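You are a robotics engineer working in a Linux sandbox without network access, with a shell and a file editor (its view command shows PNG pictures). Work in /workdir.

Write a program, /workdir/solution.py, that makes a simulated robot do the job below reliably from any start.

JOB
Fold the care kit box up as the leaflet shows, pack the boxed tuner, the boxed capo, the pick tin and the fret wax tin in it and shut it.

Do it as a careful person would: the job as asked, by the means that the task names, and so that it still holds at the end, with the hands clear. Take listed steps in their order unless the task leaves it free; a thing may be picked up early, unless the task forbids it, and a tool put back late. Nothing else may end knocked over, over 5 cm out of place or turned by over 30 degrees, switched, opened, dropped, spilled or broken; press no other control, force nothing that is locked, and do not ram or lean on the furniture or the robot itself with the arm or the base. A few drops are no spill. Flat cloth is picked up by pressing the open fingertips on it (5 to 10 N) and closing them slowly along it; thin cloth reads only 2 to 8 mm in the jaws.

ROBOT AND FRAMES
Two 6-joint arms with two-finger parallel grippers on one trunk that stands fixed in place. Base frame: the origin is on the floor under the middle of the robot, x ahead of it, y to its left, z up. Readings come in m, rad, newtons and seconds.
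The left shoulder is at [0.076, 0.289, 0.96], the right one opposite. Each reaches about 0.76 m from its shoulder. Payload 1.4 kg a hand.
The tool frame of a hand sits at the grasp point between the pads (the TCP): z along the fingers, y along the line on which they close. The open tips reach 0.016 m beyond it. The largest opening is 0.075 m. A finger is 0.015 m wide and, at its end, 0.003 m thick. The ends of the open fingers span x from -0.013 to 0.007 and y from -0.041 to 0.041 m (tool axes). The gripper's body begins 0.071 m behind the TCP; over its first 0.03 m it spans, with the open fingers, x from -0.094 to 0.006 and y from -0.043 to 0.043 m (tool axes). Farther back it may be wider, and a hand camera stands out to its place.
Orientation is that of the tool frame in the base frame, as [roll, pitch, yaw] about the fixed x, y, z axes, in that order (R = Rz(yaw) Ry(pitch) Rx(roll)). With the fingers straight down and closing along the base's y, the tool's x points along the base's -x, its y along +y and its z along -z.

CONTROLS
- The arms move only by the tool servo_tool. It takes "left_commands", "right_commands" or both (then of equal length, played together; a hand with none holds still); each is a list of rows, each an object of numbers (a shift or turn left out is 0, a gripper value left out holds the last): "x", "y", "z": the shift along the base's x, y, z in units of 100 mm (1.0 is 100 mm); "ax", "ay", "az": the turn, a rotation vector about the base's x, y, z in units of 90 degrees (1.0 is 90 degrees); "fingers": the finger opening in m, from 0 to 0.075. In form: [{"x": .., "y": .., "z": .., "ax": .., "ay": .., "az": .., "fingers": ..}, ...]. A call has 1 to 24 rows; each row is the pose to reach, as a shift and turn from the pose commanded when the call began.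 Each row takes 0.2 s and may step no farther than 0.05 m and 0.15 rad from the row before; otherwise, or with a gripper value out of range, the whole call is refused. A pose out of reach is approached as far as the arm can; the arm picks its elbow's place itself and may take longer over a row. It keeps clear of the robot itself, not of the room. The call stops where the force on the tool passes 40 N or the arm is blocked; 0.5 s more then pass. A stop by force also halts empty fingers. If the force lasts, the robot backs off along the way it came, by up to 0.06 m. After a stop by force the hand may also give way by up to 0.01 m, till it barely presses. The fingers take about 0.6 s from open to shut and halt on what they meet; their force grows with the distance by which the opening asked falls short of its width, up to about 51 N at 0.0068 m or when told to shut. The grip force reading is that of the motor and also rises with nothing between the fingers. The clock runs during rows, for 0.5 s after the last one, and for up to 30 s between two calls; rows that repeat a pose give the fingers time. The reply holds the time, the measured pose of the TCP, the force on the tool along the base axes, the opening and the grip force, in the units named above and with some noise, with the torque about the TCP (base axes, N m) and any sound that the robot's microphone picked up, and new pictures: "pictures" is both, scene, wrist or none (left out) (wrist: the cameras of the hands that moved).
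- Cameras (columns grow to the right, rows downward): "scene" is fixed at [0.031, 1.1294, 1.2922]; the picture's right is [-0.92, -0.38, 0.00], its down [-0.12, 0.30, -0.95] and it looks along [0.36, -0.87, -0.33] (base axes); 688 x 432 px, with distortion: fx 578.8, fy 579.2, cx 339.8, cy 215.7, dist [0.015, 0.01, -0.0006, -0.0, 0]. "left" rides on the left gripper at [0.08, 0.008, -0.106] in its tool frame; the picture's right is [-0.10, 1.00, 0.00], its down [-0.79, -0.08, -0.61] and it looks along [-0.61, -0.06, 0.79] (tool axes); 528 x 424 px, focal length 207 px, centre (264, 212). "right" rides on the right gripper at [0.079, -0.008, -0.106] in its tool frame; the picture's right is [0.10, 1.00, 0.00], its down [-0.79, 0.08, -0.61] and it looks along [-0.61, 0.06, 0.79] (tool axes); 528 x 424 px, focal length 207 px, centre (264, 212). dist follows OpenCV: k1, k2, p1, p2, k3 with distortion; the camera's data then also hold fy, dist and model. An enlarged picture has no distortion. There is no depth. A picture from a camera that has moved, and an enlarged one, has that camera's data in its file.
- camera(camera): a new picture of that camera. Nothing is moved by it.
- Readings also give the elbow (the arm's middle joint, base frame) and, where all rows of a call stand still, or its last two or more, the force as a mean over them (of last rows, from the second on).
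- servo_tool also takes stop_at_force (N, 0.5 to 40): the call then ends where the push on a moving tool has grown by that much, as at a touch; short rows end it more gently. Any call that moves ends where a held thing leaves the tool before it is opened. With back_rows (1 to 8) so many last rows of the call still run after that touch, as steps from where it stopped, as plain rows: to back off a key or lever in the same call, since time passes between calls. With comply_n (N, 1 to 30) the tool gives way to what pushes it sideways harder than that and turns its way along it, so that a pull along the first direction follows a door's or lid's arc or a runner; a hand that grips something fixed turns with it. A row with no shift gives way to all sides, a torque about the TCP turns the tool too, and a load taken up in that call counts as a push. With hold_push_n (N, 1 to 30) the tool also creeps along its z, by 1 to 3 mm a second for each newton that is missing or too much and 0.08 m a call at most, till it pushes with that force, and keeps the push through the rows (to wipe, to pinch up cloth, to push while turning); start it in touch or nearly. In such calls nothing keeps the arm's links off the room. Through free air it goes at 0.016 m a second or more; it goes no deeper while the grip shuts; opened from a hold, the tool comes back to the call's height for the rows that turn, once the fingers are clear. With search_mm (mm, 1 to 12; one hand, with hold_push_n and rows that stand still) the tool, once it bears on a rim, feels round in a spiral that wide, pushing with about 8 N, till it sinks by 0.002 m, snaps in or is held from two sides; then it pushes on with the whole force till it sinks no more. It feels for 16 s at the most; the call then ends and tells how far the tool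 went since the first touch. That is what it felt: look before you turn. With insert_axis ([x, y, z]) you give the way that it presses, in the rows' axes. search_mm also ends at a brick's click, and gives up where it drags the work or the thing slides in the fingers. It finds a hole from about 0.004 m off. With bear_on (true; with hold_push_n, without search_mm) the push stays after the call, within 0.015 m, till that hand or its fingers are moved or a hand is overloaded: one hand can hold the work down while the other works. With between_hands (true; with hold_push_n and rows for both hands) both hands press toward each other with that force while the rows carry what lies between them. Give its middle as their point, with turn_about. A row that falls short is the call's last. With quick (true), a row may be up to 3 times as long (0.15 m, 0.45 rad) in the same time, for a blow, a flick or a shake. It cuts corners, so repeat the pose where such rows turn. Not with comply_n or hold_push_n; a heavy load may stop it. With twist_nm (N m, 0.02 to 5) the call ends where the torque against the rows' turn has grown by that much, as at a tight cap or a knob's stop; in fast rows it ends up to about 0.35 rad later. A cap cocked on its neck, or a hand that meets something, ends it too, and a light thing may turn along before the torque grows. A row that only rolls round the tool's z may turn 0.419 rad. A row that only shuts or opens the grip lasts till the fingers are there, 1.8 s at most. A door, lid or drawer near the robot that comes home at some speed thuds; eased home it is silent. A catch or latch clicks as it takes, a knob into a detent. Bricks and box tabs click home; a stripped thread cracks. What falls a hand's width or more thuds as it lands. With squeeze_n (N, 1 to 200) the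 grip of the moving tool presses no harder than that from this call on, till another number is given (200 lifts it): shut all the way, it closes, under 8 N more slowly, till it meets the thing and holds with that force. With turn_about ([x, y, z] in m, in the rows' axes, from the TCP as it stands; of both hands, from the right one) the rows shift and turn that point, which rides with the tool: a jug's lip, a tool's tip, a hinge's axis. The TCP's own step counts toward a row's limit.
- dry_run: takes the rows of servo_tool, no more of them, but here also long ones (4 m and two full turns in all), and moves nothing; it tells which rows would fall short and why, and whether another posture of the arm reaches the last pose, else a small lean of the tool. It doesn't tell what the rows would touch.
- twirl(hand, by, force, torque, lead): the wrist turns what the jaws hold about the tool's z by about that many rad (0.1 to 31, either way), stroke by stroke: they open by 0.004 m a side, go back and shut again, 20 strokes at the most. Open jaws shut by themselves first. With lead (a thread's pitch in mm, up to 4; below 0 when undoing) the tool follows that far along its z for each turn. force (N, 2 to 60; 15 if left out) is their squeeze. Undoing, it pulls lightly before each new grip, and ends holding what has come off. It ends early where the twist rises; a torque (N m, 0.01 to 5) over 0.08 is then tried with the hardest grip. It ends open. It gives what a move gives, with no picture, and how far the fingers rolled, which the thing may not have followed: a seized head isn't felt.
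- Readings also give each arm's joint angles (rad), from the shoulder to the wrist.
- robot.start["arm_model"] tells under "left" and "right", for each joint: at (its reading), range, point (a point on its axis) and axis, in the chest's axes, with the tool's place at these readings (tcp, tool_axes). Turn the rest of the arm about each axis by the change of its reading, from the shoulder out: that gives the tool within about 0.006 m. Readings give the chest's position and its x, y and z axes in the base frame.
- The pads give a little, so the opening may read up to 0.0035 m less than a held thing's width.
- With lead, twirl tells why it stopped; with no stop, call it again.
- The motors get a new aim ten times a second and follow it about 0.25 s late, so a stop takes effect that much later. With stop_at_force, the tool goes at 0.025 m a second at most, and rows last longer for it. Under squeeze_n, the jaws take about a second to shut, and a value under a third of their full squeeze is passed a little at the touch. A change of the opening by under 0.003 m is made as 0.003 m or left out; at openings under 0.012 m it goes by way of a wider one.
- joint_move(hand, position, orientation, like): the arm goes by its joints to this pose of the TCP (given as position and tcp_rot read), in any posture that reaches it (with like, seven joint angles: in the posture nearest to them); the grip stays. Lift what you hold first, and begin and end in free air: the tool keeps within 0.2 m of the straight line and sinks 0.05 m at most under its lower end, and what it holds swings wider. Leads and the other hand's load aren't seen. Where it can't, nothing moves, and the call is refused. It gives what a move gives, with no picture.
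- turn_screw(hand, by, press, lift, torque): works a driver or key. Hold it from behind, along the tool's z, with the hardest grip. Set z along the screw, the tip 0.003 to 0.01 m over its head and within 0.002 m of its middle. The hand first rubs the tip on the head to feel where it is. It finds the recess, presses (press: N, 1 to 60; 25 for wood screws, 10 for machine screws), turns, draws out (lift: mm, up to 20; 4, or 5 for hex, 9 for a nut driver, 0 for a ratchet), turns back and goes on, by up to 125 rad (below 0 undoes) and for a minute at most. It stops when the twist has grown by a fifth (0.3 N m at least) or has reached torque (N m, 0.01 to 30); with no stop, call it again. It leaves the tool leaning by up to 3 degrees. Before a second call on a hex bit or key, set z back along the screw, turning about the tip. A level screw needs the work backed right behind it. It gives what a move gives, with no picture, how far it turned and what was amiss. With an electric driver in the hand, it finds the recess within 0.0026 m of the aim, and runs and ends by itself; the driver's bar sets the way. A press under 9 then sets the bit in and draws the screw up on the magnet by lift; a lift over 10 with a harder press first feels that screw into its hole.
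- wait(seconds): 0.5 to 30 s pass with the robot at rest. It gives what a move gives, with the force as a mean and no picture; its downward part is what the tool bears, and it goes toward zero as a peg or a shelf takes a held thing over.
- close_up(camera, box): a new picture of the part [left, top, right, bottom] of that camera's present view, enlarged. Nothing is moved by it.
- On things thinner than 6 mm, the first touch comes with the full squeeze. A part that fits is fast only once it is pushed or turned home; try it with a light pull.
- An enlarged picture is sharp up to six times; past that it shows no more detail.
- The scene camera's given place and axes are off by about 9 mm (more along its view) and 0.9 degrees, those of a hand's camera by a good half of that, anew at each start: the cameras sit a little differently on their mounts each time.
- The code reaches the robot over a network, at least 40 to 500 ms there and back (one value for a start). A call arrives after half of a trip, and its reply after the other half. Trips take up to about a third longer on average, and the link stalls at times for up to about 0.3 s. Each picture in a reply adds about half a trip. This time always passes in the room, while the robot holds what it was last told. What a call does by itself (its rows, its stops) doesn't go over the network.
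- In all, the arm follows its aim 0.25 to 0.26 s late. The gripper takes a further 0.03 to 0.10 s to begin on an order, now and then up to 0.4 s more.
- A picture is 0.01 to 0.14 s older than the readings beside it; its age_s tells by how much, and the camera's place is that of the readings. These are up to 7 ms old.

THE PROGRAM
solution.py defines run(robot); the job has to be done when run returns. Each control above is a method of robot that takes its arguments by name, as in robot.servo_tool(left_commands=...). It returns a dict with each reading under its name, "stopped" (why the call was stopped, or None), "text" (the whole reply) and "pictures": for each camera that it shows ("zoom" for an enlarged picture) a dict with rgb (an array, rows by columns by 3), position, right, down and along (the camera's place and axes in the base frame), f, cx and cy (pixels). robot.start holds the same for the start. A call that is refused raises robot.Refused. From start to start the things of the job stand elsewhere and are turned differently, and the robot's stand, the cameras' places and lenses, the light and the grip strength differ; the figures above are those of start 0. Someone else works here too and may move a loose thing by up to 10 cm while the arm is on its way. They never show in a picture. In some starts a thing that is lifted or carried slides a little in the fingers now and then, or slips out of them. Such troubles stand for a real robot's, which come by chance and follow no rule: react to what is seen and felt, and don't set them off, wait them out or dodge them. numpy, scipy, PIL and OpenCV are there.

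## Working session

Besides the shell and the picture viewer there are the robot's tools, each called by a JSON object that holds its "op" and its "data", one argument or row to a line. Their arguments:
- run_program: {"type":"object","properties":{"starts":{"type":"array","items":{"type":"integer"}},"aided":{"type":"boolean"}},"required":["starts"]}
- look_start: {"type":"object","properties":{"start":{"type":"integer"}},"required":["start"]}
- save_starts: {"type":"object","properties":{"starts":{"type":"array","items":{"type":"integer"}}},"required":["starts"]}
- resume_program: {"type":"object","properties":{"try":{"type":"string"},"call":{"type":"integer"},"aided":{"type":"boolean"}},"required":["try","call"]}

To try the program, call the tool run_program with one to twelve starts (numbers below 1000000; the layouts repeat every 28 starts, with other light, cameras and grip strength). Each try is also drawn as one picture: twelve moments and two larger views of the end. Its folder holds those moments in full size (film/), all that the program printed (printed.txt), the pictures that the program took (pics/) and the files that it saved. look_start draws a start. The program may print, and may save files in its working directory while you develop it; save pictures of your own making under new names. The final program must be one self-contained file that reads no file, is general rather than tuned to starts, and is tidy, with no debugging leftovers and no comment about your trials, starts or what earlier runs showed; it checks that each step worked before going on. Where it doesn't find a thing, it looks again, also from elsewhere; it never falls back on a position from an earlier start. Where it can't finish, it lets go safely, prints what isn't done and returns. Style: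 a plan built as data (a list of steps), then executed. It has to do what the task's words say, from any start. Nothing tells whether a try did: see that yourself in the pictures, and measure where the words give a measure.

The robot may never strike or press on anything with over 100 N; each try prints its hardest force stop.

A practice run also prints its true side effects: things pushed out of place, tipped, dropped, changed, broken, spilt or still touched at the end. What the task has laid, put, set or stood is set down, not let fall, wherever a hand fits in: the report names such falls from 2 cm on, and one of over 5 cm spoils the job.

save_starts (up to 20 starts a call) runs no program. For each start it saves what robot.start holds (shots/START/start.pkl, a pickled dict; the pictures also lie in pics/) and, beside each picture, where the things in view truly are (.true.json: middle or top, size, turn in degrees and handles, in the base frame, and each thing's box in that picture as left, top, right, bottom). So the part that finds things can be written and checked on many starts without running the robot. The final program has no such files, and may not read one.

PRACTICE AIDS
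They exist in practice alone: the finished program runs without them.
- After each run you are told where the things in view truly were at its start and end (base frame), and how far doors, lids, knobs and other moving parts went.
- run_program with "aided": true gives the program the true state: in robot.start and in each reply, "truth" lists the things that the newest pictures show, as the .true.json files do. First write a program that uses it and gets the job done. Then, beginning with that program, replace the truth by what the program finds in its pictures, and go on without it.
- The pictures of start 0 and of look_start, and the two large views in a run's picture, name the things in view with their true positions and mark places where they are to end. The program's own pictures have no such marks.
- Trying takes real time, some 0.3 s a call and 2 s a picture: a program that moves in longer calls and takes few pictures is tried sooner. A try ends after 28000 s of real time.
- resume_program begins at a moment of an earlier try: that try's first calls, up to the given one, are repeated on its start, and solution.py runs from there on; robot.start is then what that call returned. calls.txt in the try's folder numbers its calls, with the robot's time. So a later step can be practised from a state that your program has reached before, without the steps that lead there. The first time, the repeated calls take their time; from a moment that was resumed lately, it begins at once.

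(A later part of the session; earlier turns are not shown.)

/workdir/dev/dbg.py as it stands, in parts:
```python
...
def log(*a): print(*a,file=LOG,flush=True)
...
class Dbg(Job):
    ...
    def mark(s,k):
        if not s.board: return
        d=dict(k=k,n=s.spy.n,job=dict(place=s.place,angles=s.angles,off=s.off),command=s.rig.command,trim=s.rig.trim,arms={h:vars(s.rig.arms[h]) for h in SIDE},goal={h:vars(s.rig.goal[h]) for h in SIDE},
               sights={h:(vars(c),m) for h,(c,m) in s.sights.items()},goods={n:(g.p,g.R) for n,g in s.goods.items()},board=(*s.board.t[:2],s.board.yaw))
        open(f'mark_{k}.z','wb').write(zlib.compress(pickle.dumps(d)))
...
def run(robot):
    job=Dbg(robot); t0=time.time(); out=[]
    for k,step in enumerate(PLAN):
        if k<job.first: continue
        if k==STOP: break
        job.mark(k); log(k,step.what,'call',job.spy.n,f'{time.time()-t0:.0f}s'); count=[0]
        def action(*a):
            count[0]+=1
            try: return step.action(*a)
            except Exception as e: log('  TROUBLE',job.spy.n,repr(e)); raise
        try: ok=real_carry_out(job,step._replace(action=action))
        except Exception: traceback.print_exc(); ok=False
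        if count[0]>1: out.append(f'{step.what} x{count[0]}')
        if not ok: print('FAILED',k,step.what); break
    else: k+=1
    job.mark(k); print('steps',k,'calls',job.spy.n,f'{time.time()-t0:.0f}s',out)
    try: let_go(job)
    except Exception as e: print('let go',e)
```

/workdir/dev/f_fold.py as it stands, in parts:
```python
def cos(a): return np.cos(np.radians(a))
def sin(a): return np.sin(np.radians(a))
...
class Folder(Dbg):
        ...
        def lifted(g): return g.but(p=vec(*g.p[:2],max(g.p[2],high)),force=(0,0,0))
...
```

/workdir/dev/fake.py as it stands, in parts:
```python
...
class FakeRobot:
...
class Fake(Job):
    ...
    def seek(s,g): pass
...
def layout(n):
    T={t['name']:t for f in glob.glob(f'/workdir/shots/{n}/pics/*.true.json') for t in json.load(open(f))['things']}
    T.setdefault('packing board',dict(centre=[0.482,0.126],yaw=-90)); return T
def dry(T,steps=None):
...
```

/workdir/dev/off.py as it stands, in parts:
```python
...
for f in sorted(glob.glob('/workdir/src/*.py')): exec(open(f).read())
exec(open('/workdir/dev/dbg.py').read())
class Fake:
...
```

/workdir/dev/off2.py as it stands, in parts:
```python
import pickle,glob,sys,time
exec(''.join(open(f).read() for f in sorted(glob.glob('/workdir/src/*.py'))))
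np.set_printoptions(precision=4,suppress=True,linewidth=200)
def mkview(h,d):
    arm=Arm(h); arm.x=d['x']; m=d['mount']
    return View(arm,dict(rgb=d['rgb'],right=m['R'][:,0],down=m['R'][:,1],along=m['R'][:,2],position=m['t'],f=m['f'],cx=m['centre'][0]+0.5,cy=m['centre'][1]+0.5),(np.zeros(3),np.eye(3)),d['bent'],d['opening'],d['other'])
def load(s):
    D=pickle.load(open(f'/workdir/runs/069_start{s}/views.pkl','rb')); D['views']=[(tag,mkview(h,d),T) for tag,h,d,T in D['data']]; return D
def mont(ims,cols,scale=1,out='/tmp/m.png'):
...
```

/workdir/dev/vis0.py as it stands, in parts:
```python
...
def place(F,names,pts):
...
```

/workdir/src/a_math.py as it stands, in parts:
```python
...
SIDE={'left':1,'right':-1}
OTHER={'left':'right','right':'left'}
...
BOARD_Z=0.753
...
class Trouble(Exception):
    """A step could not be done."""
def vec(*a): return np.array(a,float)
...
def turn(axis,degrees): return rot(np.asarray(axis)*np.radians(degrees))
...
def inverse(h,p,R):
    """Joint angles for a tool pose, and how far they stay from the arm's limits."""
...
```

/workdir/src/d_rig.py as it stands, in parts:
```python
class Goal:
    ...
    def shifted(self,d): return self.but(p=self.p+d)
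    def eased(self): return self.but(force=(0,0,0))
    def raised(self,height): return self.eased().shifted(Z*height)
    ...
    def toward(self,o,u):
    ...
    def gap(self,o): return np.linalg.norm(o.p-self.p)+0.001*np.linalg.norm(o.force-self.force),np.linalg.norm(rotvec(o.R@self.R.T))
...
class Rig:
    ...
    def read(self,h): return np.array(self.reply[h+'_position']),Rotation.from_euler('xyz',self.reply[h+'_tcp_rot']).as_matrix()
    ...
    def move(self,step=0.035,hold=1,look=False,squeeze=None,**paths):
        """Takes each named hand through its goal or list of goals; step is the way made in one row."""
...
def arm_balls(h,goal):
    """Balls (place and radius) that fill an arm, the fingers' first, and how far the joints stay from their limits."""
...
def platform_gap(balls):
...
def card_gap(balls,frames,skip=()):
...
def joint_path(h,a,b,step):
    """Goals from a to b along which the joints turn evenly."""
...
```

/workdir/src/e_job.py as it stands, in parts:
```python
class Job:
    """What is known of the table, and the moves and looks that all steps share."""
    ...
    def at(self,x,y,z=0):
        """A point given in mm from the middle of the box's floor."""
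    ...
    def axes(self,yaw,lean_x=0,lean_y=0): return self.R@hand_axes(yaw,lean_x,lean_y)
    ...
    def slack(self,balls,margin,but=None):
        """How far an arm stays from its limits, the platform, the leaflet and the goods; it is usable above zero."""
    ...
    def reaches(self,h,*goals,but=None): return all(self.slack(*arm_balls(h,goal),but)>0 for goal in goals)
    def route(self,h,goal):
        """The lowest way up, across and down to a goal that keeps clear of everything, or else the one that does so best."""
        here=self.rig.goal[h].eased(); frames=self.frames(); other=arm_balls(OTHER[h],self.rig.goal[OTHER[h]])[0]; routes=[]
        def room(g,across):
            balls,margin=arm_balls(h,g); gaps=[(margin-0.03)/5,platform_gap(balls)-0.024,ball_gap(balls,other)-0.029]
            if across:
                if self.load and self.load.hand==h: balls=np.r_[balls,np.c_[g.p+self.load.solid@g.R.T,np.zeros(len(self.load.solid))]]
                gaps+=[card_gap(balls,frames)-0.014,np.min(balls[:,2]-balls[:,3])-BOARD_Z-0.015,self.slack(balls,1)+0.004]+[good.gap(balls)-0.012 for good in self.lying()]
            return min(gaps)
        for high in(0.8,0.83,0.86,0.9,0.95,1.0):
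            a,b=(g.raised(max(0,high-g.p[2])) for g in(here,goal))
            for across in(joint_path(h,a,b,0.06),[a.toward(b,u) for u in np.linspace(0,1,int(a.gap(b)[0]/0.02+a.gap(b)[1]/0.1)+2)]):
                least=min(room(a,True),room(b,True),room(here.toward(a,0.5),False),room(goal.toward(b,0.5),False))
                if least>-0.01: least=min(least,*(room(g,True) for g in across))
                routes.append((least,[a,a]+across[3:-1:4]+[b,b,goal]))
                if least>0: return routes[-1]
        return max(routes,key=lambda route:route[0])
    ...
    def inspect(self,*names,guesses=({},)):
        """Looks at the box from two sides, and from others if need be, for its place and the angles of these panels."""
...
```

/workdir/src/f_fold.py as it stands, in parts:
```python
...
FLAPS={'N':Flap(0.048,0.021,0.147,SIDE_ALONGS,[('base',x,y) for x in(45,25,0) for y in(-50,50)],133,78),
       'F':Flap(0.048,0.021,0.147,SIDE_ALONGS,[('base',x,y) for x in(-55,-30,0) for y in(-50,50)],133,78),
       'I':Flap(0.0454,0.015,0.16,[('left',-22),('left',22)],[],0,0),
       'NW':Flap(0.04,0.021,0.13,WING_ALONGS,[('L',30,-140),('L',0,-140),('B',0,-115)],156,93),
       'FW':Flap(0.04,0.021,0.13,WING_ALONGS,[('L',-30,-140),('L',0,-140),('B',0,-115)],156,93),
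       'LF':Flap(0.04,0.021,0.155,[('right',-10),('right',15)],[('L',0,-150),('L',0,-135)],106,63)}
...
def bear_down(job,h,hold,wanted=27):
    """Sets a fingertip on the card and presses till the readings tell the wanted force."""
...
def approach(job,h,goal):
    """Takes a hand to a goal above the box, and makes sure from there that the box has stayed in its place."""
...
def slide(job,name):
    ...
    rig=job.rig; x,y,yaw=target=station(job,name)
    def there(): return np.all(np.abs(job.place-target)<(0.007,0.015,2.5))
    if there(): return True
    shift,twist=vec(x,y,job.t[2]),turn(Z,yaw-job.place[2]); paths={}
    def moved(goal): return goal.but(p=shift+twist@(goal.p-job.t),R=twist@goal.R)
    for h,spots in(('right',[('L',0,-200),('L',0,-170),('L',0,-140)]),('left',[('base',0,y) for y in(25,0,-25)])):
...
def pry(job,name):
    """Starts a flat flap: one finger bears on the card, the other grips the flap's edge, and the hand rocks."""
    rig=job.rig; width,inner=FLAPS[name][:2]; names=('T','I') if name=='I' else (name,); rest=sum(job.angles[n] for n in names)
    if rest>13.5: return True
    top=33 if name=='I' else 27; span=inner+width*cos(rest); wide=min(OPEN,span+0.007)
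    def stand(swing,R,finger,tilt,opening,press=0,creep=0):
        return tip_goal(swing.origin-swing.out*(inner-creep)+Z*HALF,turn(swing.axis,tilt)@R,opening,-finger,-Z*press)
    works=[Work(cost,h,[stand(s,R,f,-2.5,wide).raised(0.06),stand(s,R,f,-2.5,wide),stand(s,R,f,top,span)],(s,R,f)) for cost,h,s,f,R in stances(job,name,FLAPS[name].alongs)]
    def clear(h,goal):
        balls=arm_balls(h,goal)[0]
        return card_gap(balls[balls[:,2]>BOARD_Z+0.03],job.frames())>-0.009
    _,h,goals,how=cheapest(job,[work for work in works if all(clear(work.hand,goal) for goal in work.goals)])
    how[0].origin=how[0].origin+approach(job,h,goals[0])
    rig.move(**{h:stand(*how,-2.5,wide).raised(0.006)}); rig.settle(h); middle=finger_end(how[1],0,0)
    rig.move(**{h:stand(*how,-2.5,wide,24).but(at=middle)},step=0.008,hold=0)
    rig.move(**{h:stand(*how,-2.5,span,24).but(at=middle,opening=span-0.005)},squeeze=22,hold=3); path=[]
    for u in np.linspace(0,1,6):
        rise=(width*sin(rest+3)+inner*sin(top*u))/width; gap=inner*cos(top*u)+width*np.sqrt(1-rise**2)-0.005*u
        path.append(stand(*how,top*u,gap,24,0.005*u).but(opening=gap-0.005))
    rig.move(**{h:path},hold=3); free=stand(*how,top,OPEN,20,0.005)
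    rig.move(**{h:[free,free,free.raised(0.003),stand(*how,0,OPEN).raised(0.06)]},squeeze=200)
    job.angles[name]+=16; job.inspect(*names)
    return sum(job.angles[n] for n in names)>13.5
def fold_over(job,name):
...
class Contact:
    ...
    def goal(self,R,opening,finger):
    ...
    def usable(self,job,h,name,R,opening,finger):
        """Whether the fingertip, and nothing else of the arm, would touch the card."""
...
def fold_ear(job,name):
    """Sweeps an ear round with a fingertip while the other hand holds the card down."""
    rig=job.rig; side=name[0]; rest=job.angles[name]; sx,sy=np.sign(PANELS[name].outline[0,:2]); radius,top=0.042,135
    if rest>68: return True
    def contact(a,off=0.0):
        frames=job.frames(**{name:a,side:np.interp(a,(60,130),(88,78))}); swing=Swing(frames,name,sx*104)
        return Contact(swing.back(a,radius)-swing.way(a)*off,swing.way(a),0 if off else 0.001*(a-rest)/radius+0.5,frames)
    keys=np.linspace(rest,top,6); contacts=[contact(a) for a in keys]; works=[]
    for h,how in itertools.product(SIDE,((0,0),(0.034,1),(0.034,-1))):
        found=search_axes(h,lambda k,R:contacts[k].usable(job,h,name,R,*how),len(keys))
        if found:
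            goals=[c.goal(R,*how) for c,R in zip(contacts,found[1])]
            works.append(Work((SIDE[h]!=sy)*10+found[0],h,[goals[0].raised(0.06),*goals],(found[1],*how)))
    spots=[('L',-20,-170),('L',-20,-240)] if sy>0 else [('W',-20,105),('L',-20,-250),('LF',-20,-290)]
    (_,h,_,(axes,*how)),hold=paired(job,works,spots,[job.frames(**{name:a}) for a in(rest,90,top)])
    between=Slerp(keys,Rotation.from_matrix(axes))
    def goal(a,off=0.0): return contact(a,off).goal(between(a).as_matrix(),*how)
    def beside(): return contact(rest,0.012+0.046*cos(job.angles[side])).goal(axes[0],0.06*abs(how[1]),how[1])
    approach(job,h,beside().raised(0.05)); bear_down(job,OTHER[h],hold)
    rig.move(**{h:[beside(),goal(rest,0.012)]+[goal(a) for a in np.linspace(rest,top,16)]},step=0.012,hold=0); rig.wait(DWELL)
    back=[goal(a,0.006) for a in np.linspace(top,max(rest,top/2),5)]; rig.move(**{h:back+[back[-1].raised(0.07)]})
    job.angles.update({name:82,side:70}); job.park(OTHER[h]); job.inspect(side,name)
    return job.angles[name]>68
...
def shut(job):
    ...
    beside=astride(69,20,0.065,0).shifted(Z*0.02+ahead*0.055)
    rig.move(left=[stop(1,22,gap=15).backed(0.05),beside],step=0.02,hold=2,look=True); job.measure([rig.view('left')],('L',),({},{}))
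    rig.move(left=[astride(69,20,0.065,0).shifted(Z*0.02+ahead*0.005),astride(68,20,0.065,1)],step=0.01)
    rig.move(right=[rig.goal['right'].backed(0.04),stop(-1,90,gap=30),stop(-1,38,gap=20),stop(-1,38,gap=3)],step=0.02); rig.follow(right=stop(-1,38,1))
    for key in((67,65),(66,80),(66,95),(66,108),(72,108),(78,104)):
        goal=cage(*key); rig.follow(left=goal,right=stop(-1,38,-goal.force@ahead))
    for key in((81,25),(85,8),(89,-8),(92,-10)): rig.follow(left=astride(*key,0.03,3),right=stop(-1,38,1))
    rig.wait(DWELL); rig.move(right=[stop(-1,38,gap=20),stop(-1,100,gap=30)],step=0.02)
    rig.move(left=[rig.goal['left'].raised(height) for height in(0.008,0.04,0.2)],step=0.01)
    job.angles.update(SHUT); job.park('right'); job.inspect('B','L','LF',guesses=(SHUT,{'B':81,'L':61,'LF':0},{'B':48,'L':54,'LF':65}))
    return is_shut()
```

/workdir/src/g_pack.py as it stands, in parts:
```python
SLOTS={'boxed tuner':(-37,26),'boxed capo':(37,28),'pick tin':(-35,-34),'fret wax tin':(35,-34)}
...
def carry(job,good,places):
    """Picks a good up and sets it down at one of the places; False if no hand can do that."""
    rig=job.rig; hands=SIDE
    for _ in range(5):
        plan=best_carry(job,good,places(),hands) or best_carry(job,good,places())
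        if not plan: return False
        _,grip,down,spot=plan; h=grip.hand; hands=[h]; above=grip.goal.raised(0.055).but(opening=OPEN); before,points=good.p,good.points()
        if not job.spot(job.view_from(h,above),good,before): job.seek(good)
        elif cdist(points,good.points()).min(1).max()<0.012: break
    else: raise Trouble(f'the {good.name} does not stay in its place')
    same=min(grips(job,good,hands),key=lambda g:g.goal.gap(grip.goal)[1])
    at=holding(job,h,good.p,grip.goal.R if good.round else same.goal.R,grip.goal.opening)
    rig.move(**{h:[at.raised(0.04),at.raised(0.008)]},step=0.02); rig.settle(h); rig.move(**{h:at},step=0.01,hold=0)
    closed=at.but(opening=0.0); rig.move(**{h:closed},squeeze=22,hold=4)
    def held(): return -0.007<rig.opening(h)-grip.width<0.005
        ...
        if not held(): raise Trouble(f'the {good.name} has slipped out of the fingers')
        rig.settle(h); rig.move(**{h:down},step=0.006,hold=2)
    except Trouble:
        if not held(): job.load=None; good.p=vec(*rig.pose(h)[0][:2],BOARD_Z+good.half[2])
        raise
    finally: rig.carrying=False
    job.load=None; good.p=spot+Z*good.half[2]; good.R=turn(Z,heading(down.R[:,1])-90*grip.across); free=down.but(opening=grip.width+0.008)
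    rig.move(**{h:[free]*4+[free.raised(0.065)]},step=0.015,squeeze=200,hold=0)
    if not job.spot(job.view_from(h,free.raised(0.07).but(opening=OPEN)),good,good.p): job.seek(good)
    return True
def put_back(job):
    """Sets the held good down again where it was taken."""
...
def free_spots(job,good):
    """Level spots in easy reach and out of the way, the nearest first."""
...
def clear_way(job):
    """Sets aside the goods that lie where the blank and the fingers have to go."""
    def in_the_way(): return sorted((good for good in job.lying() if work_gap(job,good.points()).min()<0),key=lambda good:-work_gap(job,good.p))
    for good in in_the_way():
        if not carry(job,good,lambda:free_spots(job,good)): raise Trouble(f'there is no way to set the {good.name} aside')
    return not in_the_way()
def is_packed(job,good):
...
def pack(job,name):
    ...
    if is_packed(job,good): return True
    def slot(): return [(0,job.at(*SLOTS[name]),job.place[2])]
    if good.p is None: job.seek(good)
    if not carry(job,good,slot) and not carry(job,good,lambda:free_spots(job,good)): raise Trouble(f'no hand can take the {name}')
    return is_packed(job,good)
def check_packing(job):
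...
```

```bash
cd /workdir && python3 - <<'E'
import re
p='src/f_fold.py'; s=open(p).read()
s=s.replace("""    def there(): return np.all(np.abs(job.place-target)<(0.007,0.015,2.5))
    if there(): return True
    shift,twist=vec(x,y,job.t[2]),turn(Z,yaw-job.place[2]); paths={}
""","""    def there(): return np.all(np.abs(job.place-target)<(0.009,0.015,2.5))
    if there(): return True
    shift,twist=vec(x,y,job.t[2])+X*0.006*np.tanh((x-job.t[0])/0.005),turn(Z,yaw-job.place[2]); paths={}
""")
s=s.replace("""rig=job.rig; width,inner=FLAPS[name][:2]; names=('T','I') if name=='I' else (name,); rest=sum(job.angles[n] for n in names)
    if rest>13.5: return True""","""rig=job.rig; width,inner=FLAPS[name][:2]; rest=job.angles[name]
    if rest>13: return True""")
s=s.replace("""    job.angles[name]+=16; job.inspect(*names)
    return sum(job.angles[n] for n in names)>13.5""","""    job.angles[name]=16; job.inspect(name)
    return job.angles[name]>13""")
open(p,'w').write(s)
E
cat > /tmp/t1.py <<'E'
exec(open('/workdir/dev/fake.py').read().split("if __name__")[0])
def route(s,h,goal):
    r=Job.route(s,h,goal)
    if r[0]<-0.003 and s.load:
        frames=s.frames(); print('route',r[0],h,goal.p,s.angles)
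        for high in(0.8,0.83,0.86,0.9,0.95,1.0):
          for nm,g in(('here',s.rig.goal[h]),('goal',goal)):
            g=g.raised(max(0,high-g.p[2])); balls,margin=arm_balls(h,g)
            balls=np.r_[balls,np.c_[g.p+s.load.solid@g.R.T,np.zeros(len(s.load.solid))]]
            print(high,nm,np.array([(margin-0.03)/5,platform_gap(balls)-0.024,card_gap(balls,frames)-0.014,np.min(balls[:,2]-balls[:,3])-BOARD_Z-0.015,s.slack(balls,1)+0.004]).round(3),inverse(h,g.p,g.R)[0].round(2))
    s.worst=min(s.worst,r[0]); return r
Fake.route=route
dry(layout(10))
E
OMP_NUM_THREADS=1 OPENBLAS_NUM_THREADS=1 python3 /tmp/t1.py
```

```text
route -0.01930661690883767 right [0.365  0.0285 0.7866] {'base': 0.0, 'W': 90, 'T': 80, 'I': 99, 'B': 45, 'L': 0.0, 'LF': 63, 'F': 89, 'FF': 90, 'FB': 82, 'FW': 93, 'N': 89, 'NF': 90, 'NB': 82, 'NW': 93}
0.8 here [0.152 0.028 0.193 0.013 0.028] [-0.3   0.58  1.81  0.74  1.57 -0.04]
0.8 goal [0.07  0.028 0.007 0.013 0.017] [ 0.84  1.02  1.01  1.1   1.57 -0.2 ]
0.83 here [0.132 0.028 0.195 0.043 0.028] [-0.3   0.53  1.77  0.84  1.57 -0.04]
0.83 goal [0.058 0.028 0.009 0.043 0.028] [ 0.84  0.99  0.95  1.2   1.57 -0.2 ]
0.86 here [0.111 0.028 0.199 0.073 0.028] [-0.3   0.48  1.71  0.95  1.57 -0.04]
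0.86 goal [0.04  0.028 0.03  0.073 0.028] [ 0.84  0.98  0.86  1.3   1.57 -0.2 ]
0.9 here [0.083 0.028 0.209 0.113 0.028] [-0.3   0.43  1.62  1.09  1.57 -0.04]
0.9 goal [0.005 0.028 0.057 0.113 0.028] [ 0.84  1.    0.67  1.48  1.57 -0.2 ]
0.95 here [0.045 0.028 0.219 0.152 0.028] [-0.3   0.4   1.46  1.28  1.57 -0.04]
0.95 goal [-0.056  0.028  0.09   0.152  0.028] [ 0.84  1.12  0.24  1.79  1.57 -0.2 ]
1.0 here [0.004 0.028 0.233 0.152 0.028] [-0.3   0.41  1.24  1.48  1.57 -0.04]
1.0 goal [-0.072  0.028  0.124  0.152  0.028] [ 0.84  1.03  0.24  1.87  1.57 -0.2 ]
route -0.018380590883307887 right [0.4405 0.03   0.7866] {'base': 0.0, 'W': 90, 'T': 80, 'I': 99, 'B': 45, 'L': 0.0, 'LF': 63, 'F': 89, 'FF': 90, 'FB': 82, 'FW': 93, 'N': 89, 'NF': 90, 'NB': 82, 'NW': 93}
0.8 here [0.162 0.025 0.18  0.013 0.025] [-0.37  0.33  2.22  0.59  1.57  0.15]
0.8 goal [0.042 0.028 0.009 0.013 0.025] [ 0.8   1.02  1.02  1.1   1.57 -1.82]
0.83 here [0.158 0.028 0.185 0.043 0.028] [-0.37  0.26  2.17  0.72  1.57  0.15]
0.83 goal [0.042 0.028 0.011 0.043 0.028] [ 0.8   0.99  0.95  1.2   1.57 -1.82]
0.86 here [0.133 0.028 0.189 0.073 0.028] [-0.37  0.19  2.11  0.84  1.57  0.15]
0.86 goal [0.041 0.028 0.031 0.073 0.028] [ 0.8   0.98  0.86  1.3   1.57 -1.82]
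0.9 here [0.101 0.028 0.2   0.113 0.028] [-0.37  0.13  2.01  1.    1.57  0.15]
0.9 goal [0.006 0.028 0.059 0.113 0.028] [ 0.8   1.    0.67  1.48  1.57 -1.82]
0.95 here [0.061 0.028 0.208 0.152 0.028] [-0.37  0.09  1.85  1.2   1.57  0.15]
0.95 goal [-0.056  0.028  0.092  0.152  0.028] [ 0.8   1.12  0.24  1.79  1.57 -1.82]
1.0 here [0.021 0.028 0.223 0.152 0.028] [-0.37  0.08  1.66  1.4   1.57  0.15]
1.0 goal [-0.072  0.028  0.126  0.152  0.028] [ 0.8   1.03  0.24  1.87  1.57 -1.82]
route -0.01930661690883767 right [0.365  0.0285 0.7866] {'base': 0.0, 'W': 90, 'T': 80, 'I': 99, 'B': 45, 'L': 0.0, 'LF': 63, 'F': 89, 'FF': 90, 'FB': 82, 'FW': 93, 'N': 89, 'NF': 90, 'NB': 82, 'NW': 93}
0.8 here [0.152 0.028 0.193 0.013 0.028] [-0.3   0.58  1.81  0.74  1.57 -0.04]
0.8 goal [0.07  0.028 0.007 0.013 0.017] [ 0.84  1.02  1.01  1.1   1.57 -0.2 ]
0.83 here [0.132 0.028 0.195 0.043 0.028] [-0.3   0.53  1.77  0.84  1.57 -0.04]
0.83 goal [0.058 0.028 0.009 0.043 0.028] [ 0.84  0.99  0.95  1.2   1.57 -0.2 ]
0.86 here [0.111 0.028 0.199 0.073 0.028] [-0.3   0.48  1.71  0.95  1.57 -0.04]
0.86 goal [0.04  0.028 0.03  0.073 0.028] [ 0.84  0.98  0.86  1.3   1.57 -0.2 ]
0.9 here [0.083 0.028 0.209 0.113 0.028] [-0.3   0.43  1.62  1.09  1.57 -0.04]
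0.9 goal [0.005 0.028 0.057 0.113 0.028] [ 0.84  1.    0.67  1.48  1.57 -0.2 ]
0.95 here [0.045 0.028 0.219 0.152 0.028] [-0.3   0.4   1.46  1.28  1.57 -0.04]
0.95 goal [-0.056  0.028  0.09   0.152  0.028] [ 0.84  1.12  0.24  1.79  1.57 -0.2 ]
1.0 here [0.004 0.028 0.233 0.152 0.028] [-0.3   0.41  1.24  1.48  1.57 -0.04]
1.0 goal [-0.072  0.028  0.124  0.152  0.028] [ 0.84  1.03  0.24  1.87  1.57 -0.2 ]
 home
     [0.402 0.066 0.   ]
     25s rows 3706
     [' capo:lc10', ' capo:lc14S', 'k tin:rc4', 'tuner:lc5', 'x tin:rc7']
     29 pack the pick tin: the right hand has no clear way @1138
     29 pack the pick tin: arms 403 platform 52 route -19 1s
     30 pack the fret wax tin: the right hand has no clear way @1138
     30 pack the fret wax tin: arms 534 platform 32 route -18 1s
     31 check the packing: the right hand has no clear way @1146
     31 check the packing: arms 373 platform 52 route -19 1s
     32 shut the lid: the left hand cannot reach [0.399 0.122 0.958] @1005
```

```bash
cd /workdir && python3 - <<'E'
p='src/d_rig.py'; s=open(p).read()
s+='''def lifted(h,goal,height):
    """A goal raised toward a height as far as the arm reaches."""
    goals=(goal.raised(z-goal.p[2]) for z in np.arange(height,goal.p[2],-0.012))
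    return next((g for g in goals if inverse(h,g.p,g.R)[1]>0.08),goal.eased())
'''
open(p,'w').write(s)
p='src/e_job.py'; s=open(p).read()
s=s.replace("""            a,b=(g.raised(max(0,high-g.p[2])) for g in(here,goal))
            for across in(joint_path(h,a,b,0.06),[a.toward(b,u) for u in np.linspace(0,1,int(a.gap(b)[0]/0.02+a.gap(b)[1]/0.1)+2)]):
                least=min(room(a,True),room(b,True),room(here.toward(a,0.5),False),room(goal.toward(b,0.5),False))
                if least>-0.01: least=min(least,*(room(g,True) for g in across))
                routes.append((least,[a,a]+across[3:-1:4]+[b,b,goal]))
""","""            a,b=lifted(h,here,high),lifted(h,goal,high)
            for across in(joint_path(h,a,b,0.06),[a.toward(b,u) for u in np.linspace(0,1,int(a.gap(b)[0]/0.02+a.gap(b)[1]/0.1)+2)]):
                least=min(room(a,True),room(b,True),room(here.toward(a,0.5),False),room(goal.toward(b,0.5),False)); across=[lifted(h,g,high) for g in across]
                if least>-0.01: least=min(least,*(room(g,True) for g in across))
                routes.append((least,[a,a]+across[3:-1:4]+[b,b,goal]))
""")
open(p,'w').write(s)
p='src/f_fold.py'; s=open(p).read()
s=s.replace("for height in(0.008,0.04,0.2)]","for height in(0.008,0.05)]")
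open(p,'w').write(s)
p='src/g_pack.py'; s=open(p).read()
s=s.replace("""    def slot(): return [(0,job.at(*SLOTS[name]),job.place[2])]
    if good.p is None: job.seek(good)
    if not carry(job,good,slot) and not carry(job,good,lambda:free_spots(job,good)): raise Trouble(f'no hand can take the {name}')
""","""    def places(): return [(0,job.at(*SLOTS[name]),job.place[2])]+[(25+cost/4,spot,yaw) for cost,spot,yaw in free_spots(job,good)]
    if good.p is None: job.seek(good)
    carry(job,good,places)
""")
s=s.replace("""    for good in in_the_way():
        if not carry(job,good,lambda:free_spots(job,good)): raise Trouble(f'there is no way to set the {good.name} aside')
""","""    for good in in_the_way(): carry(job,good,lambda:free_spots(job,good))
""")
s=s.replace("""        if not plan: return False
""","""        if not plan: raise Trouble(f'no hand can move the {good.name}')
""")
s=s.replace("""at one of the places; False if no hand can do that.""","""at one of the places.""")
s=s.replace("""good,good.p): job.seek(good)
    return True
def put_back""","""good,good.p): job.seek(good)
def put_back""")
open(p,'w').write(s)
E
export OMP_NUM_THREADS=1 OPENBLAS_NUM_THREADS=1; (python3 dev/fake.py 0 1 2 3 4 5 6 > /tmp/a.txt 2>&1 &  python3 dev/fake.py 7 8 9 10 11 12 13 > /tmp/b.txt 2>&1; wait); cat /tmp/a.txt /tmp/b.txt
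```

```text
0 home
     [0.402 0.03  0.   ]
     26s rows 4006
     [' capo:lc10S', ' capo:lc8', 'k tin:rc3', 'tuner:lc6', 'x tin:rc7']
     29 pack the pick tin: arms 253 platform 52 route -10 1s
     30 pack the fret wax tin: arms 256 platform 52 route -10 1s
1 home
     [0.399 0.03  4.   ]
     24s rows 3921
     [' capo:lc14', 'k tin:rc18S', 'k tin:rc3', 'tuner:lc7', 'x tin:rc4', 'x tin:rc7S']
     13 fold the near back ear in: arms 42 platform 2 route 0 2s
2 home [0.402 0.03  1.   ] 27s rows 4164 [' capo:lc18', 'k tin:rc25S', 'k tin:rc6', 'tuner:lc19S', 'tuner:lc3', 'x tin:rc14']
3 home [0.375 0.055 1.   ] 24s rows 3960 [' capo:lc45', ' capo:lc9', 'k tin:rc19S', 'k tin:rc2', 'tuner:lc8', 'x tin:rc3', 'x tin:rc9S']
4 home [0.402 0.03  1.   ] 24s rows 4038 [' capo:lc12', ' capo:lc34S', 'k tin:rc13', 'tuner:lc26S', 'tuner:lc5', 'x tin:rc20']
5 home [0.4  0.03 1.  ] 24s rows 3873 [' capo:lc12', 'k tin:rc23S', 'k tin:rc5', 'tuner:lc6', 'x tin:rc22S', 'x tin:rc5']
6 home
     [0.402 0.066 0.   ]
     26s rows 4155
     [' capo:lc12', ' capo:lc18S', 'k tin:rc1', 'k tin:rc17S', 'tuner:lc56S', 'tuner:lc6', 'x tin:rc30S', 'x tin:rc5']
     29 pack the pick tin: arms 215 platform 52 route -5 1s
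7 home [0.402 0.03  0.   ] 27s rows 4022 [' capo:lc9', 'k tin:rc32S', 'k tin:rc5', 'tuner:lc17', 'x tin:rc14S', 'x tin:rc5']
8 home [0.378 0.03  0.   ] 25s rows 3873 [' capo:lc10', ' capo:lc14S', 'k tin:rc16S', 'k tin:rc4', 'tuner:lc4', 'x tin:rc16S', 'x tin:rc5']
9 home
     [ 0.402  0.03  -2.   ]
     28s rows 4251
     [' capo:lc8S', ' capo:lc9', 'k tin:rc19S', 'k tin:rc3', 'tuner:lc24S', 'tuner:lc4', 'x tin:rc34S', 'x tin:rc4']
     30 pack the fret wax tin: the right hand has no clear way @1140
     30 pack the fret wax tin: arms 254 platform 52 route -16 1s
     31 check the packing: the right hand has no clear way @1148
     31 check the packing: arms 342 platform 52 route -16 1s
10 home [0.402 0.066 0.   ] 25s rows 3918 [' capo:lc10', ' capo:lc14S', 'k tin:rc4', 'tuner:lc5', 'x tin:rc7']
11 home
     [0.402 0.047 1.   ]
     25s rows 4170
     [' capo:lc17', 'k tin:rc19S', 'k tin:rc3', 'tuner:lc42', 'x tin:rc29S', 'x tin:rc4']
     30 pack the fret wax tin: arms 232 platform 52 route -9 1s
12 home [0.402 0.03  0.   ] 25s rows 3975 [' capo:lc13', 'k tin:rc13', 'tuner:lc2', 'tuner:lc31S', 'x tin:rc5']
13 home
     [0.39 0.03 0.  ]
     23s rows 3719
     [' capo:lc14', 'k tin:rc2', 'tuner:lc7', 'x tin:rc20S', 'x tin:rc4']
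     30 pack the fret wax tin: arms 254 platform 52 route -10 1s
```

```bash
cd /workdir && cat > /tmp/t1.py <<'E'
exec(open('/workdir/dev/fake.py').read().split("if __name__")[0])
def route(s,h,goal):
    r=Job.route(s,h,goal)
    if r[0]<-0.003 and s.load and not hasattr(s,'once'):
        s.once=1
        frames=s.frames(); print('route',r[0],h,goal.p)
        for high in(0.95,1.0):
          a,b=lifted(h,s.rig.goal[h],high),lifted(h,goal,high)
          for g in joint_path(h,a,b,0.15):
            g=lifted(h,g,high); balls,margin=arm_balls(h,g)
            balls=np.r_[balls,np.c_[g.p+s.load.solid@g.R.T,np.zeros(len(s.load.solid))]]
            print(high,g.p.round(3),np.array([(margin-0.03)/5,platform_gap(balls)-0.024,card_gap(balls,frames)-0.014,s.slack(balls,1)+0.004]).round(3),inverse(h,g.p,g.R)[0].round(2))
    s.worst=min(s.worst,r[0]); return r
Fake.route=route
dry(layout(9))
old=FakeRobot.servo_tool
def servo(s,**a):
    n=len(s.log); r=old(s,**a)
    for row in s.log[n:]:
        for h in SIDE:
            g=platform_gap(arm_balls(h,row[h])[0])
            if g<0.02: print('platform',h,round(g,3),row[h].p.round(3),inverse(h,row[h].p,row[h].R)[0].round(2),[f.name+str(f.lineno) for f in traceback.extract_stack()[2:-3]])
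    return r
FakeRobot.servo_tool=servo
dry(layout(1),range(14))
E
OMP_NUM_THREADS=1 OPENBLAS_NUM_THREADS=1 python3 /tmp/t1.py
```

```text
route -0.015843607293673078 right [ 0.4358 -0.0092  0.7866]
0.95 [ 0.488 -0.325  0.918] [0.013 0.028 0.104 0.028] [-0.05  0.87  0.83  1.44  1.57 -0.05]
0.95 [ 0.494 -0.275  0.91 ] [0.014 0.028 0.054 0.028] [ 0.08  0.9   0.8   1.44  1.57 -0.19]
0.95 [ 0.495 -0.223  0.902] [0.014 0.028 0.005 0.028] [ 0.21  0.94  0.77  1.43  1.57 -0.32]
0.95 [ 0.49  -0.169  0.893] [ 0.016  0.028 -0.015  0.028] [ 0.34  0.97  0.74  1.43  1.57 -0.45]
0.95 [ 0.479 -0.116  0.89 ] [ 0.011  0.028 -0.016  0.028] [ 0.47  1.01  0.68  1.45  1.57 -0.58]
0.95 [ 0.461 -0.062  0.878] [ 0.015  0.028 -0.     0.028] [ 0.6   1.04  0.67  1.43  1.57 -0.71]
0.95 [ 0.436 -0.009  0.866] [0.017 0.028 0.037 0.028] [ 0.73  1.07  0.66  1.41  1.57 -0.84]
1.0 [ 0.488 -0.325  0.916] [0.014 0.028 0.104 0.028] [-0.05  0.87  0.84  1.43  1.57 -0.05]
1.0 [ 0.494 -0.275  0.904] [0.019 0.028 0.054 0.028] [ 0.08  0.9   0.83  1.41  1.57 -0.19]
1.0 [ 0.495 -0.223  0.904] [0.012 0.028 0.005 0.028] [ 0.21  0.94  0.76  1.44  1.57 -0.32]
1.0 [ 0.49  -0.169  0.892] [ 0.016  0.028 -0.015  0.028] [ 0.34  0.97  0.75  1.42  1.57 -0.45]
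1.0 [ 0.479 -0.116  0.883] [ 0.018  0.028 -0.017  0.028] [ 0.47  1.    0.72  1.41  1.57 -0.58]
1.0 [ 0.461 -0.062  0.88 ] [0.013 0.028 0.001 0.028] [ 0.6   1.04  0.66  1.44  1.57 -0.71]
1.0 [ 0.436 -0.009  0.868] [0.015 0.028 0.038 0.028] [ 0.73  1.07  0.65  1.42  1.57 -0.84]
 home
     [ 0.402  0.03  -2.   ]
     28s rows 4251
     [' capo:lc8S', ' capo:lc9', 'k tin:rc19S', 'k tin:rc3', 'tuner:lc24S', 'tuner:lc4', 'x tin:rc34S', 'x tin:rc4']
     30 pack the fret wax tin: the right hand has no clear way @1140
     30 pack the fret wax tin: arms 254 platform 52 route -16 1s
     31 check the packing: the right hand has no clear way @1148
     31 check the packing: arms 342 platform 52 route -16 1s
platform right 0.013 [ 0.277 -0.087  0.803] [ 0.76  0.07  2.75 -0.18  1.8   1.88] ['fold_ear901']
platform right 0.006 [ 0.277 -0.087  0.793] [ 0.76  0.12  2.76 -0.25  1.8   1.88] ['fold_ear901']
platform right 0.002 [ 0.277 -0.087  0.783] [ 0.76  0.18  2.77 -0.32  1.8   1.88] ['fold_ear901']
platform right 0.009 [ 0.285 -0.087  0.783] [ 0.74  0.2   2.75 -0.31  1.79  1.86] ['fold_ear901']
platform right 0.017 [ 0.293 -0.086  0.783] [ 0.72  0.21  2.72 -0.31  1.77  1.84] ['fold_ear901']
 home
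     [0.399 0.03  4.   ]
     13s rows 1682
     ['k tin:rc18S', 'x tin:rc7S']
     13 fold the near back ear in: arms 42 platform 2 route 0 2s
```

```bash
cd /workdir && python3 - <<'E'
p='src/e_job.py'; s=open(p).read()
s=s.replace("""            a,b=lifted(h,here,high),lifted(h,goal,high)
            for across in(joint_path(h,a,b,0.06),[a.toward(b,u) for u in np.linspace(0,1,int(a.gap(b)[0]/0.02+a.gap(b)[1]/0.1)+2)]):
                least=min(room(a,True),room(b,True),room(here.toward(a,0.5),False),room(goal.toward(b,0.5),False)); across=[lifted(h,g,high) for g in across]
                if least>-0.01: least=min(least,*(room(g,True) for g in across))
                routes.append((least,[a,a]+across[3:-1:4]+[b,b,goal]))
                if least>0: return routes[-1]
""","""            a,b=lifted(h,here,high),lifted(h,goal,high); shares=np.linspace(0,1,int(a.gap(b)[0]/0.02+a.gap(b)[1]/0.1)+2)
            ends=min(room(a,True),room(b,True),room(here.toward(a,0.5),False),room(goal.toward(b,0.5),False))
            for path in[joint_path(h,a,b,0.06)]+[[a.toward(b,u).shifted(-X*bow*sin(180*u)) for u in shares] for bow in(0,0.08)]:
                across=[lifted(h,g,high) for g in path]; least=min(ends,*(room(g,True) for g in across if ends>-0.01),1)
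                routes.append((least,[a,a]+across[2:-1:3]+[b,b,goal]))
                if least>0: return routes[-1]
""")
open(p,'w').write(s)
p='src/f_fold.py'; s=open(p).read()
s=s.replace("""    keys=np.linspace(rest,top,6); contacts=[contact(a) for a in keys]; works=[]
""","""    def beside(R,opening,finger): return contact(rest,0.012+0.046*cos(job.angles[side])).goal(R,0.06*abs(finger),finger)
    keys=np.linspace(rest,top,6); contacts=[contact(a) for a in keys]; works=[]
""")
s=s.replace("lambda k,R:contacts[k].usable(job,h,name,R,*how),len(keys))","lambda k,R:contacts[k].usable(job,h,name,R,*how) and (k or job.reaches(h,beside(R,*how))),len(keys))")
s=s.replace("""    def beside(): return contact(rest,0.012+0.046*cos(job.angles[side])).goal(axes[0],0.06*abs(how[1]),how[1])
    approach(job,h,beside().raised(0.05)); bear_down(job,OTHER[h],hold)
    rig.move(**{h:[beside(),goal""","""    approach(job,h,beside(axes[0],*how).raised(0.05)); bear_down(job,OTHER[h],hold)
    rig.move(**{h:[beside(axes[0],*how),goal""")
open(p,'w').write(s)
E
export OMP_NUM_THREADS=1 OPENBLAS_NUM_THREADS=1; (python3 dev/fake.py 0 1 8 > /tmp/a.txt 2>&1 &  python3 dev/fake.py 9 11 13 > /tmp/b.txt 2>&1; wait); cat /tmp/a.txt /tmp/b.txt;  ./mk "CHEAT=True" 070 7
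```

```text
0 home [0.402 0.03  0.   ] 26s rows 4195 [' capo:lc10S', ' capo:lc8', 'k tin:rc3', 'tuner:lc6', 'x tin:rc7']
1 home [0.399 0.03  4.   ] 23s rows 3993 [' capo:lc14', 'k tin:rc18S', 'k tin:rc3', 'tuner:lc7', 'x tin:rc4', 'x tin:rc7S']
8 home [0.378 0.03  0.   ] 23s rows 3953 [' capo:lc10', ' capo:lc14S', 'k tin:rc16S', 'k tin:rc4', 'tuner:lc4', 'x tin:rc16S', 'x tin:rc5']
9 home [ 0.402  0.03  -2.   ] 27s rows 4447 [' capo:lc8S', ' capo:lc9', 'k tin:rc19S', 'k tin:rc3', 'tuner:lc24S', 'tuner:lc4', 'x tin:rc34S', 'x tin:rc4']
11 home [0.402 0.047 1.   ] 25s rows 4278 [' capo:lc17', 'k tin:rc19S', 'k tin:rc3', 'tuner:lc42', 'x tin:rc29S', 'x tin:rc4']
13 home [0.39 0.03 0.  ] 23s rows 3839 [' capo:lc14', 'k tin:rc2', 'tuner:lc7', 'x tin:rc20S', 'x tin:rc4']resume 070_start0 call 185
```

```bash
cd /workdir && python3 - <<'E'
p='dev/dbg.py'; s=open(p).read()
s=s.replace("        if k==STOP: break\n        job.mark(k); log(","        job.mark(k)\n        if k==STOP: break\n        log(")
s=s.replace("    job.mark(k); print('steps'","    print('steps'")
open(p,'w').write(s)
E
cat > lg <<'E'
#!/bin/bash
# lg RUN [from step] : the log without the calls
for d in /workdir/runs/$1*; do echo "== $(basename $d)"; grep -v '^    #' $d/log.txt | grep -v ' confirm \[' | grep -v 'spot .* False' | cut -c1-150; done
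E
chmod +x lg; ./mk "CHEAT=True" 070 7
```

```text
resume 070_start0 call 185
```

{"op": "resume_program", "data": {
  "try": "070_start0",
  "call": 185,
  "aided": true
}}

```text
start 0: the program ran to its end; ended at 1342 s after 351 calls; force stops 0; side effects: none; picture: runs/071_start0/film.png
truly, at the start (base frame, m): care kit box middle [0.486, 0.025, 0.754], turned 180.0 degrees; boxed tuner middle [0.57, 0.332, 0.764], turned 77.0 degrees; care kit box inside top [0.486, 0.024, 0.756], turned 180.0 degrees; boxed capo middle [0.363, 0.245, 0.762], turned -86.0 degrees; pick tin middle [0.498, -0.367, 0.761], turned -17.0 degrees; fret wax tin middle [0.383, -0.44, 0.749], turned 115.0 degrees; care kit box right front ear middle [0.376, 0.128, 0.754], turned to -0.0 degrees (shut 90.0, open 0.0); care kit box right side middle [0.375, 0.026, 0.754], turned to 0.0 degrees (shut 90.0, open 0.0); care kit box front wall middle [0.486, 0.126, 0.754], turned to -0.0 degrees (shut 90.0, open 0.0); care kit box right lid wing middle [0.385, -0.174, 0.754], turned to 0.0 degrees (shut 90.0, open 0.0); care kit box right back ear middle [0.375, -0.075, 0.754], turned to 0.0 degrees (shut 90.0, open 0.0); care kit box wall top middle [0.486, 0.154, 0.754], turned to -0.0 degrees (shut 90.0, open 0.0); care kit box inner wall middle [0.486, 0.18, 0.754], turned to 0.0 degrees (shut 90.0, open 0.0); packing board middle [0.486, -0.021, 0.746], turned -90.0 degrees; care kit box lid middle [0.486, -0.171, 0.754], turned to 0.0 degrees (shut 90.0, open 0.0); care kit box back wall middle [0.486, -0.075, 0.754], turned to -0.0 degrees (shut 90.0, open 0.0)
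truly, at the end (base frame, m): care kit box middle [0.459, 0.016, 0.755], turned -176.0 degrees; boxed tuner middle [0.57, 0.332, 0.764], turned 77.0 degrees; care kit box inside top [0.459, 0.014, 0.756], turned -176.0 degrees; boxed capo middle [0.358, 0.317, 0.762], turned -1.0 degrees; pick tin middle [0.498, -0.368, 0.761], turned -17.0 degrees; fret wax tin middle [0.383, -0.44, 0.749], turned 115.0 degrees; care kit box lid flap middle [0.48, -0.271, 0.755], turned to 0.3 degrees (shut 90.0, open 0.0); care kit box right lid wing middle [0.374, -0.19, 0.759], turned to 15.7 degrees (shut 90.0, open 0.0); blue plug middle [0.505, 0.613, 0.747], turned 170.0 degrees; care kit box lid middle [0.474, -0.18, 0.754], turned to 0.0 degrees (shut 90.0, open 0.0); green plug middle [0.535, 0.613, 0.747], turned 130.0 degrees; green plug middle [0.575, 0.613, 0.747], turned 166.0 degrees; care kit box wall top middle [0.454, 0.089, 0.803], turned to 79.3 degrees (shut 90.0, open 0.0); care kit box front wall middle [0.454, 0.093, 0.779], turned to 89.5 degrees (shut 90.0, open 0.0); care kit box left lid wing middle [0.574, -0.176, 0.755], turned to 0.4 degrees (shut 90.0, open 0.0); white plug middle [0.605, 0.621, 0.745], turned 121.0 degrees
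truly, parts that move: care kit box right front ear turns from 90 (shut) to 0 (open) degrees: -0 at the start, -1.4 to 138 on the way, 89.6 at the end; care kit box right side turns from 90 (shut) to 0 (open) degrees: 0 at the start, 0 to 134.8 on the way, 89.4 at the end; care kit box front wall turns from 90 (shut) to 0 (open) degrees: -0 at the start, -0.4 to 90.7 on the way, 89.5 at the end; care kit box right lid wing turns from 90 (shut) to 0 (open) degrees: 0 at the start, 0 to 40.1 on the way, 15.7 at the end; care kit box right back ear turns from 90 (shut) to 0 (open) degrees: 0 at the start, -1.2 to 144 on the way, 84.5 at the end; care kit box wall top turns from 90 (shut) to 0 (open) degrees: -0 at the start, -0 to 81.2 on the way, 79.3 at the end; care kit box inner wall turns from 90 (shut) to 0 (open) degrees: 0 at the start, 0 to 138.8 on the way, 99.3 at the end; care kit box lid turns from 90 (shut) to 0 (open) degrees: 0 at the start, -0.2 to 0.9 on the way, 0 at the end
FAILED 19 fold the near wing up
steps 19 calls 531 592s ['start the far side x2', 'start the near wing x4', 'fold the near wing up x4']
```

```bash
cd /workdir && ./lg 071; cat runs/071*/printed.txt | head -20
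```

```text
== 071_start0
7 slide the blank home call 185 0s
8 start the far side call 185 0s
  198 measure True [3, -2, 0] F=12/14 [414.0, 30.0, -1.0] 
  213 measure True [2, -3, 0] F=19/21 N=73/79 [415.0, 28.0, -0.0] WRONG
9 fold the far side up call 213 41s
  236 measure True [1, 0, 0] F=73/79 [415.0, 33.0, 1.0] WRONG
10 fold the far front ear in call 236 82s
  250 measure True [5, -1, 0] F=67/68 FF=86/83 [419.0, 33.0, 0.0] 
11 fold the near front ear in call 250 116s
  265 measure True [-1, 0, 0] N=76/73 NF=81/81 [413.0, 33.0, 1.0] 
12 fold the far back ear in call 265 150s
  283 measure True [4, -2, 0] F=66/68 FB=84/86 [417.0, 31.0, 0.0] 
13 fold the near back ear in call 283 190s
  301 measure True [2, -3, 0] N=74/74 NB=180/85 [415.0, 31.0, 1.0] WRONG
14 stand the far side up call 301 227s
  312 measure True [2, -2, 0] F=78/80 [414.0, 31.0, 1.0] 
15 stand the near side up call 312 249s
  322 measure True [-1, -4, 0] N=85/80 [410.0, 31.0, 1.0] 
16 roll the front wall over call 322 271s
  >> 372 heard click, click
  380 measure True [1, -1, 0] W=92/90 T=87/80 I=103/99 [416.0, 38.0, 0.0] WRONG
17 slide the box out call 380 346s
  397 measure True [1, 0, -1] [463.0, 33.0, -0.0] 
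18 start the near wing call 397 371s
  409 measure True [0, -2, -1] T=72/80 NW=2/1 [460.0, 30.0, -0.0] WRONG
  421 measure True [-1, -2, 0] NW=1/1 [458.0, 30.0, -0.0] 
  433 measure True [-1, -1, 0] T=73/80 NW=1/1 [456.0, 30.0, -0.0] WRONG
  445 measure True [-1, -2, 0] NW=14/16 [455.0, 29.0, -0.0] 
19 fold the near wing up call 445 437s
  465 measure True [0, -1, 0] T=72/80 NW=15/16 [457.0, 26.0, 1.0] WRONG
  488 measure True [0, -1, 0] NW=15/16 [457.0, 24.0, 1.0] 
  509 measure True [0, -2, 0] T=72/80 NW=15/16 [458.0, 19.0, 2.0] WRONG
  531 measure True [0, -1, 0] NW=15/16 [459.0, 15.0, 5.0] 
FAILED 19 fold the near wing up
steps 19 calls 531 592s ['start the far side x2', 'start the near wing x4', 'fold the near wing up x4']
```

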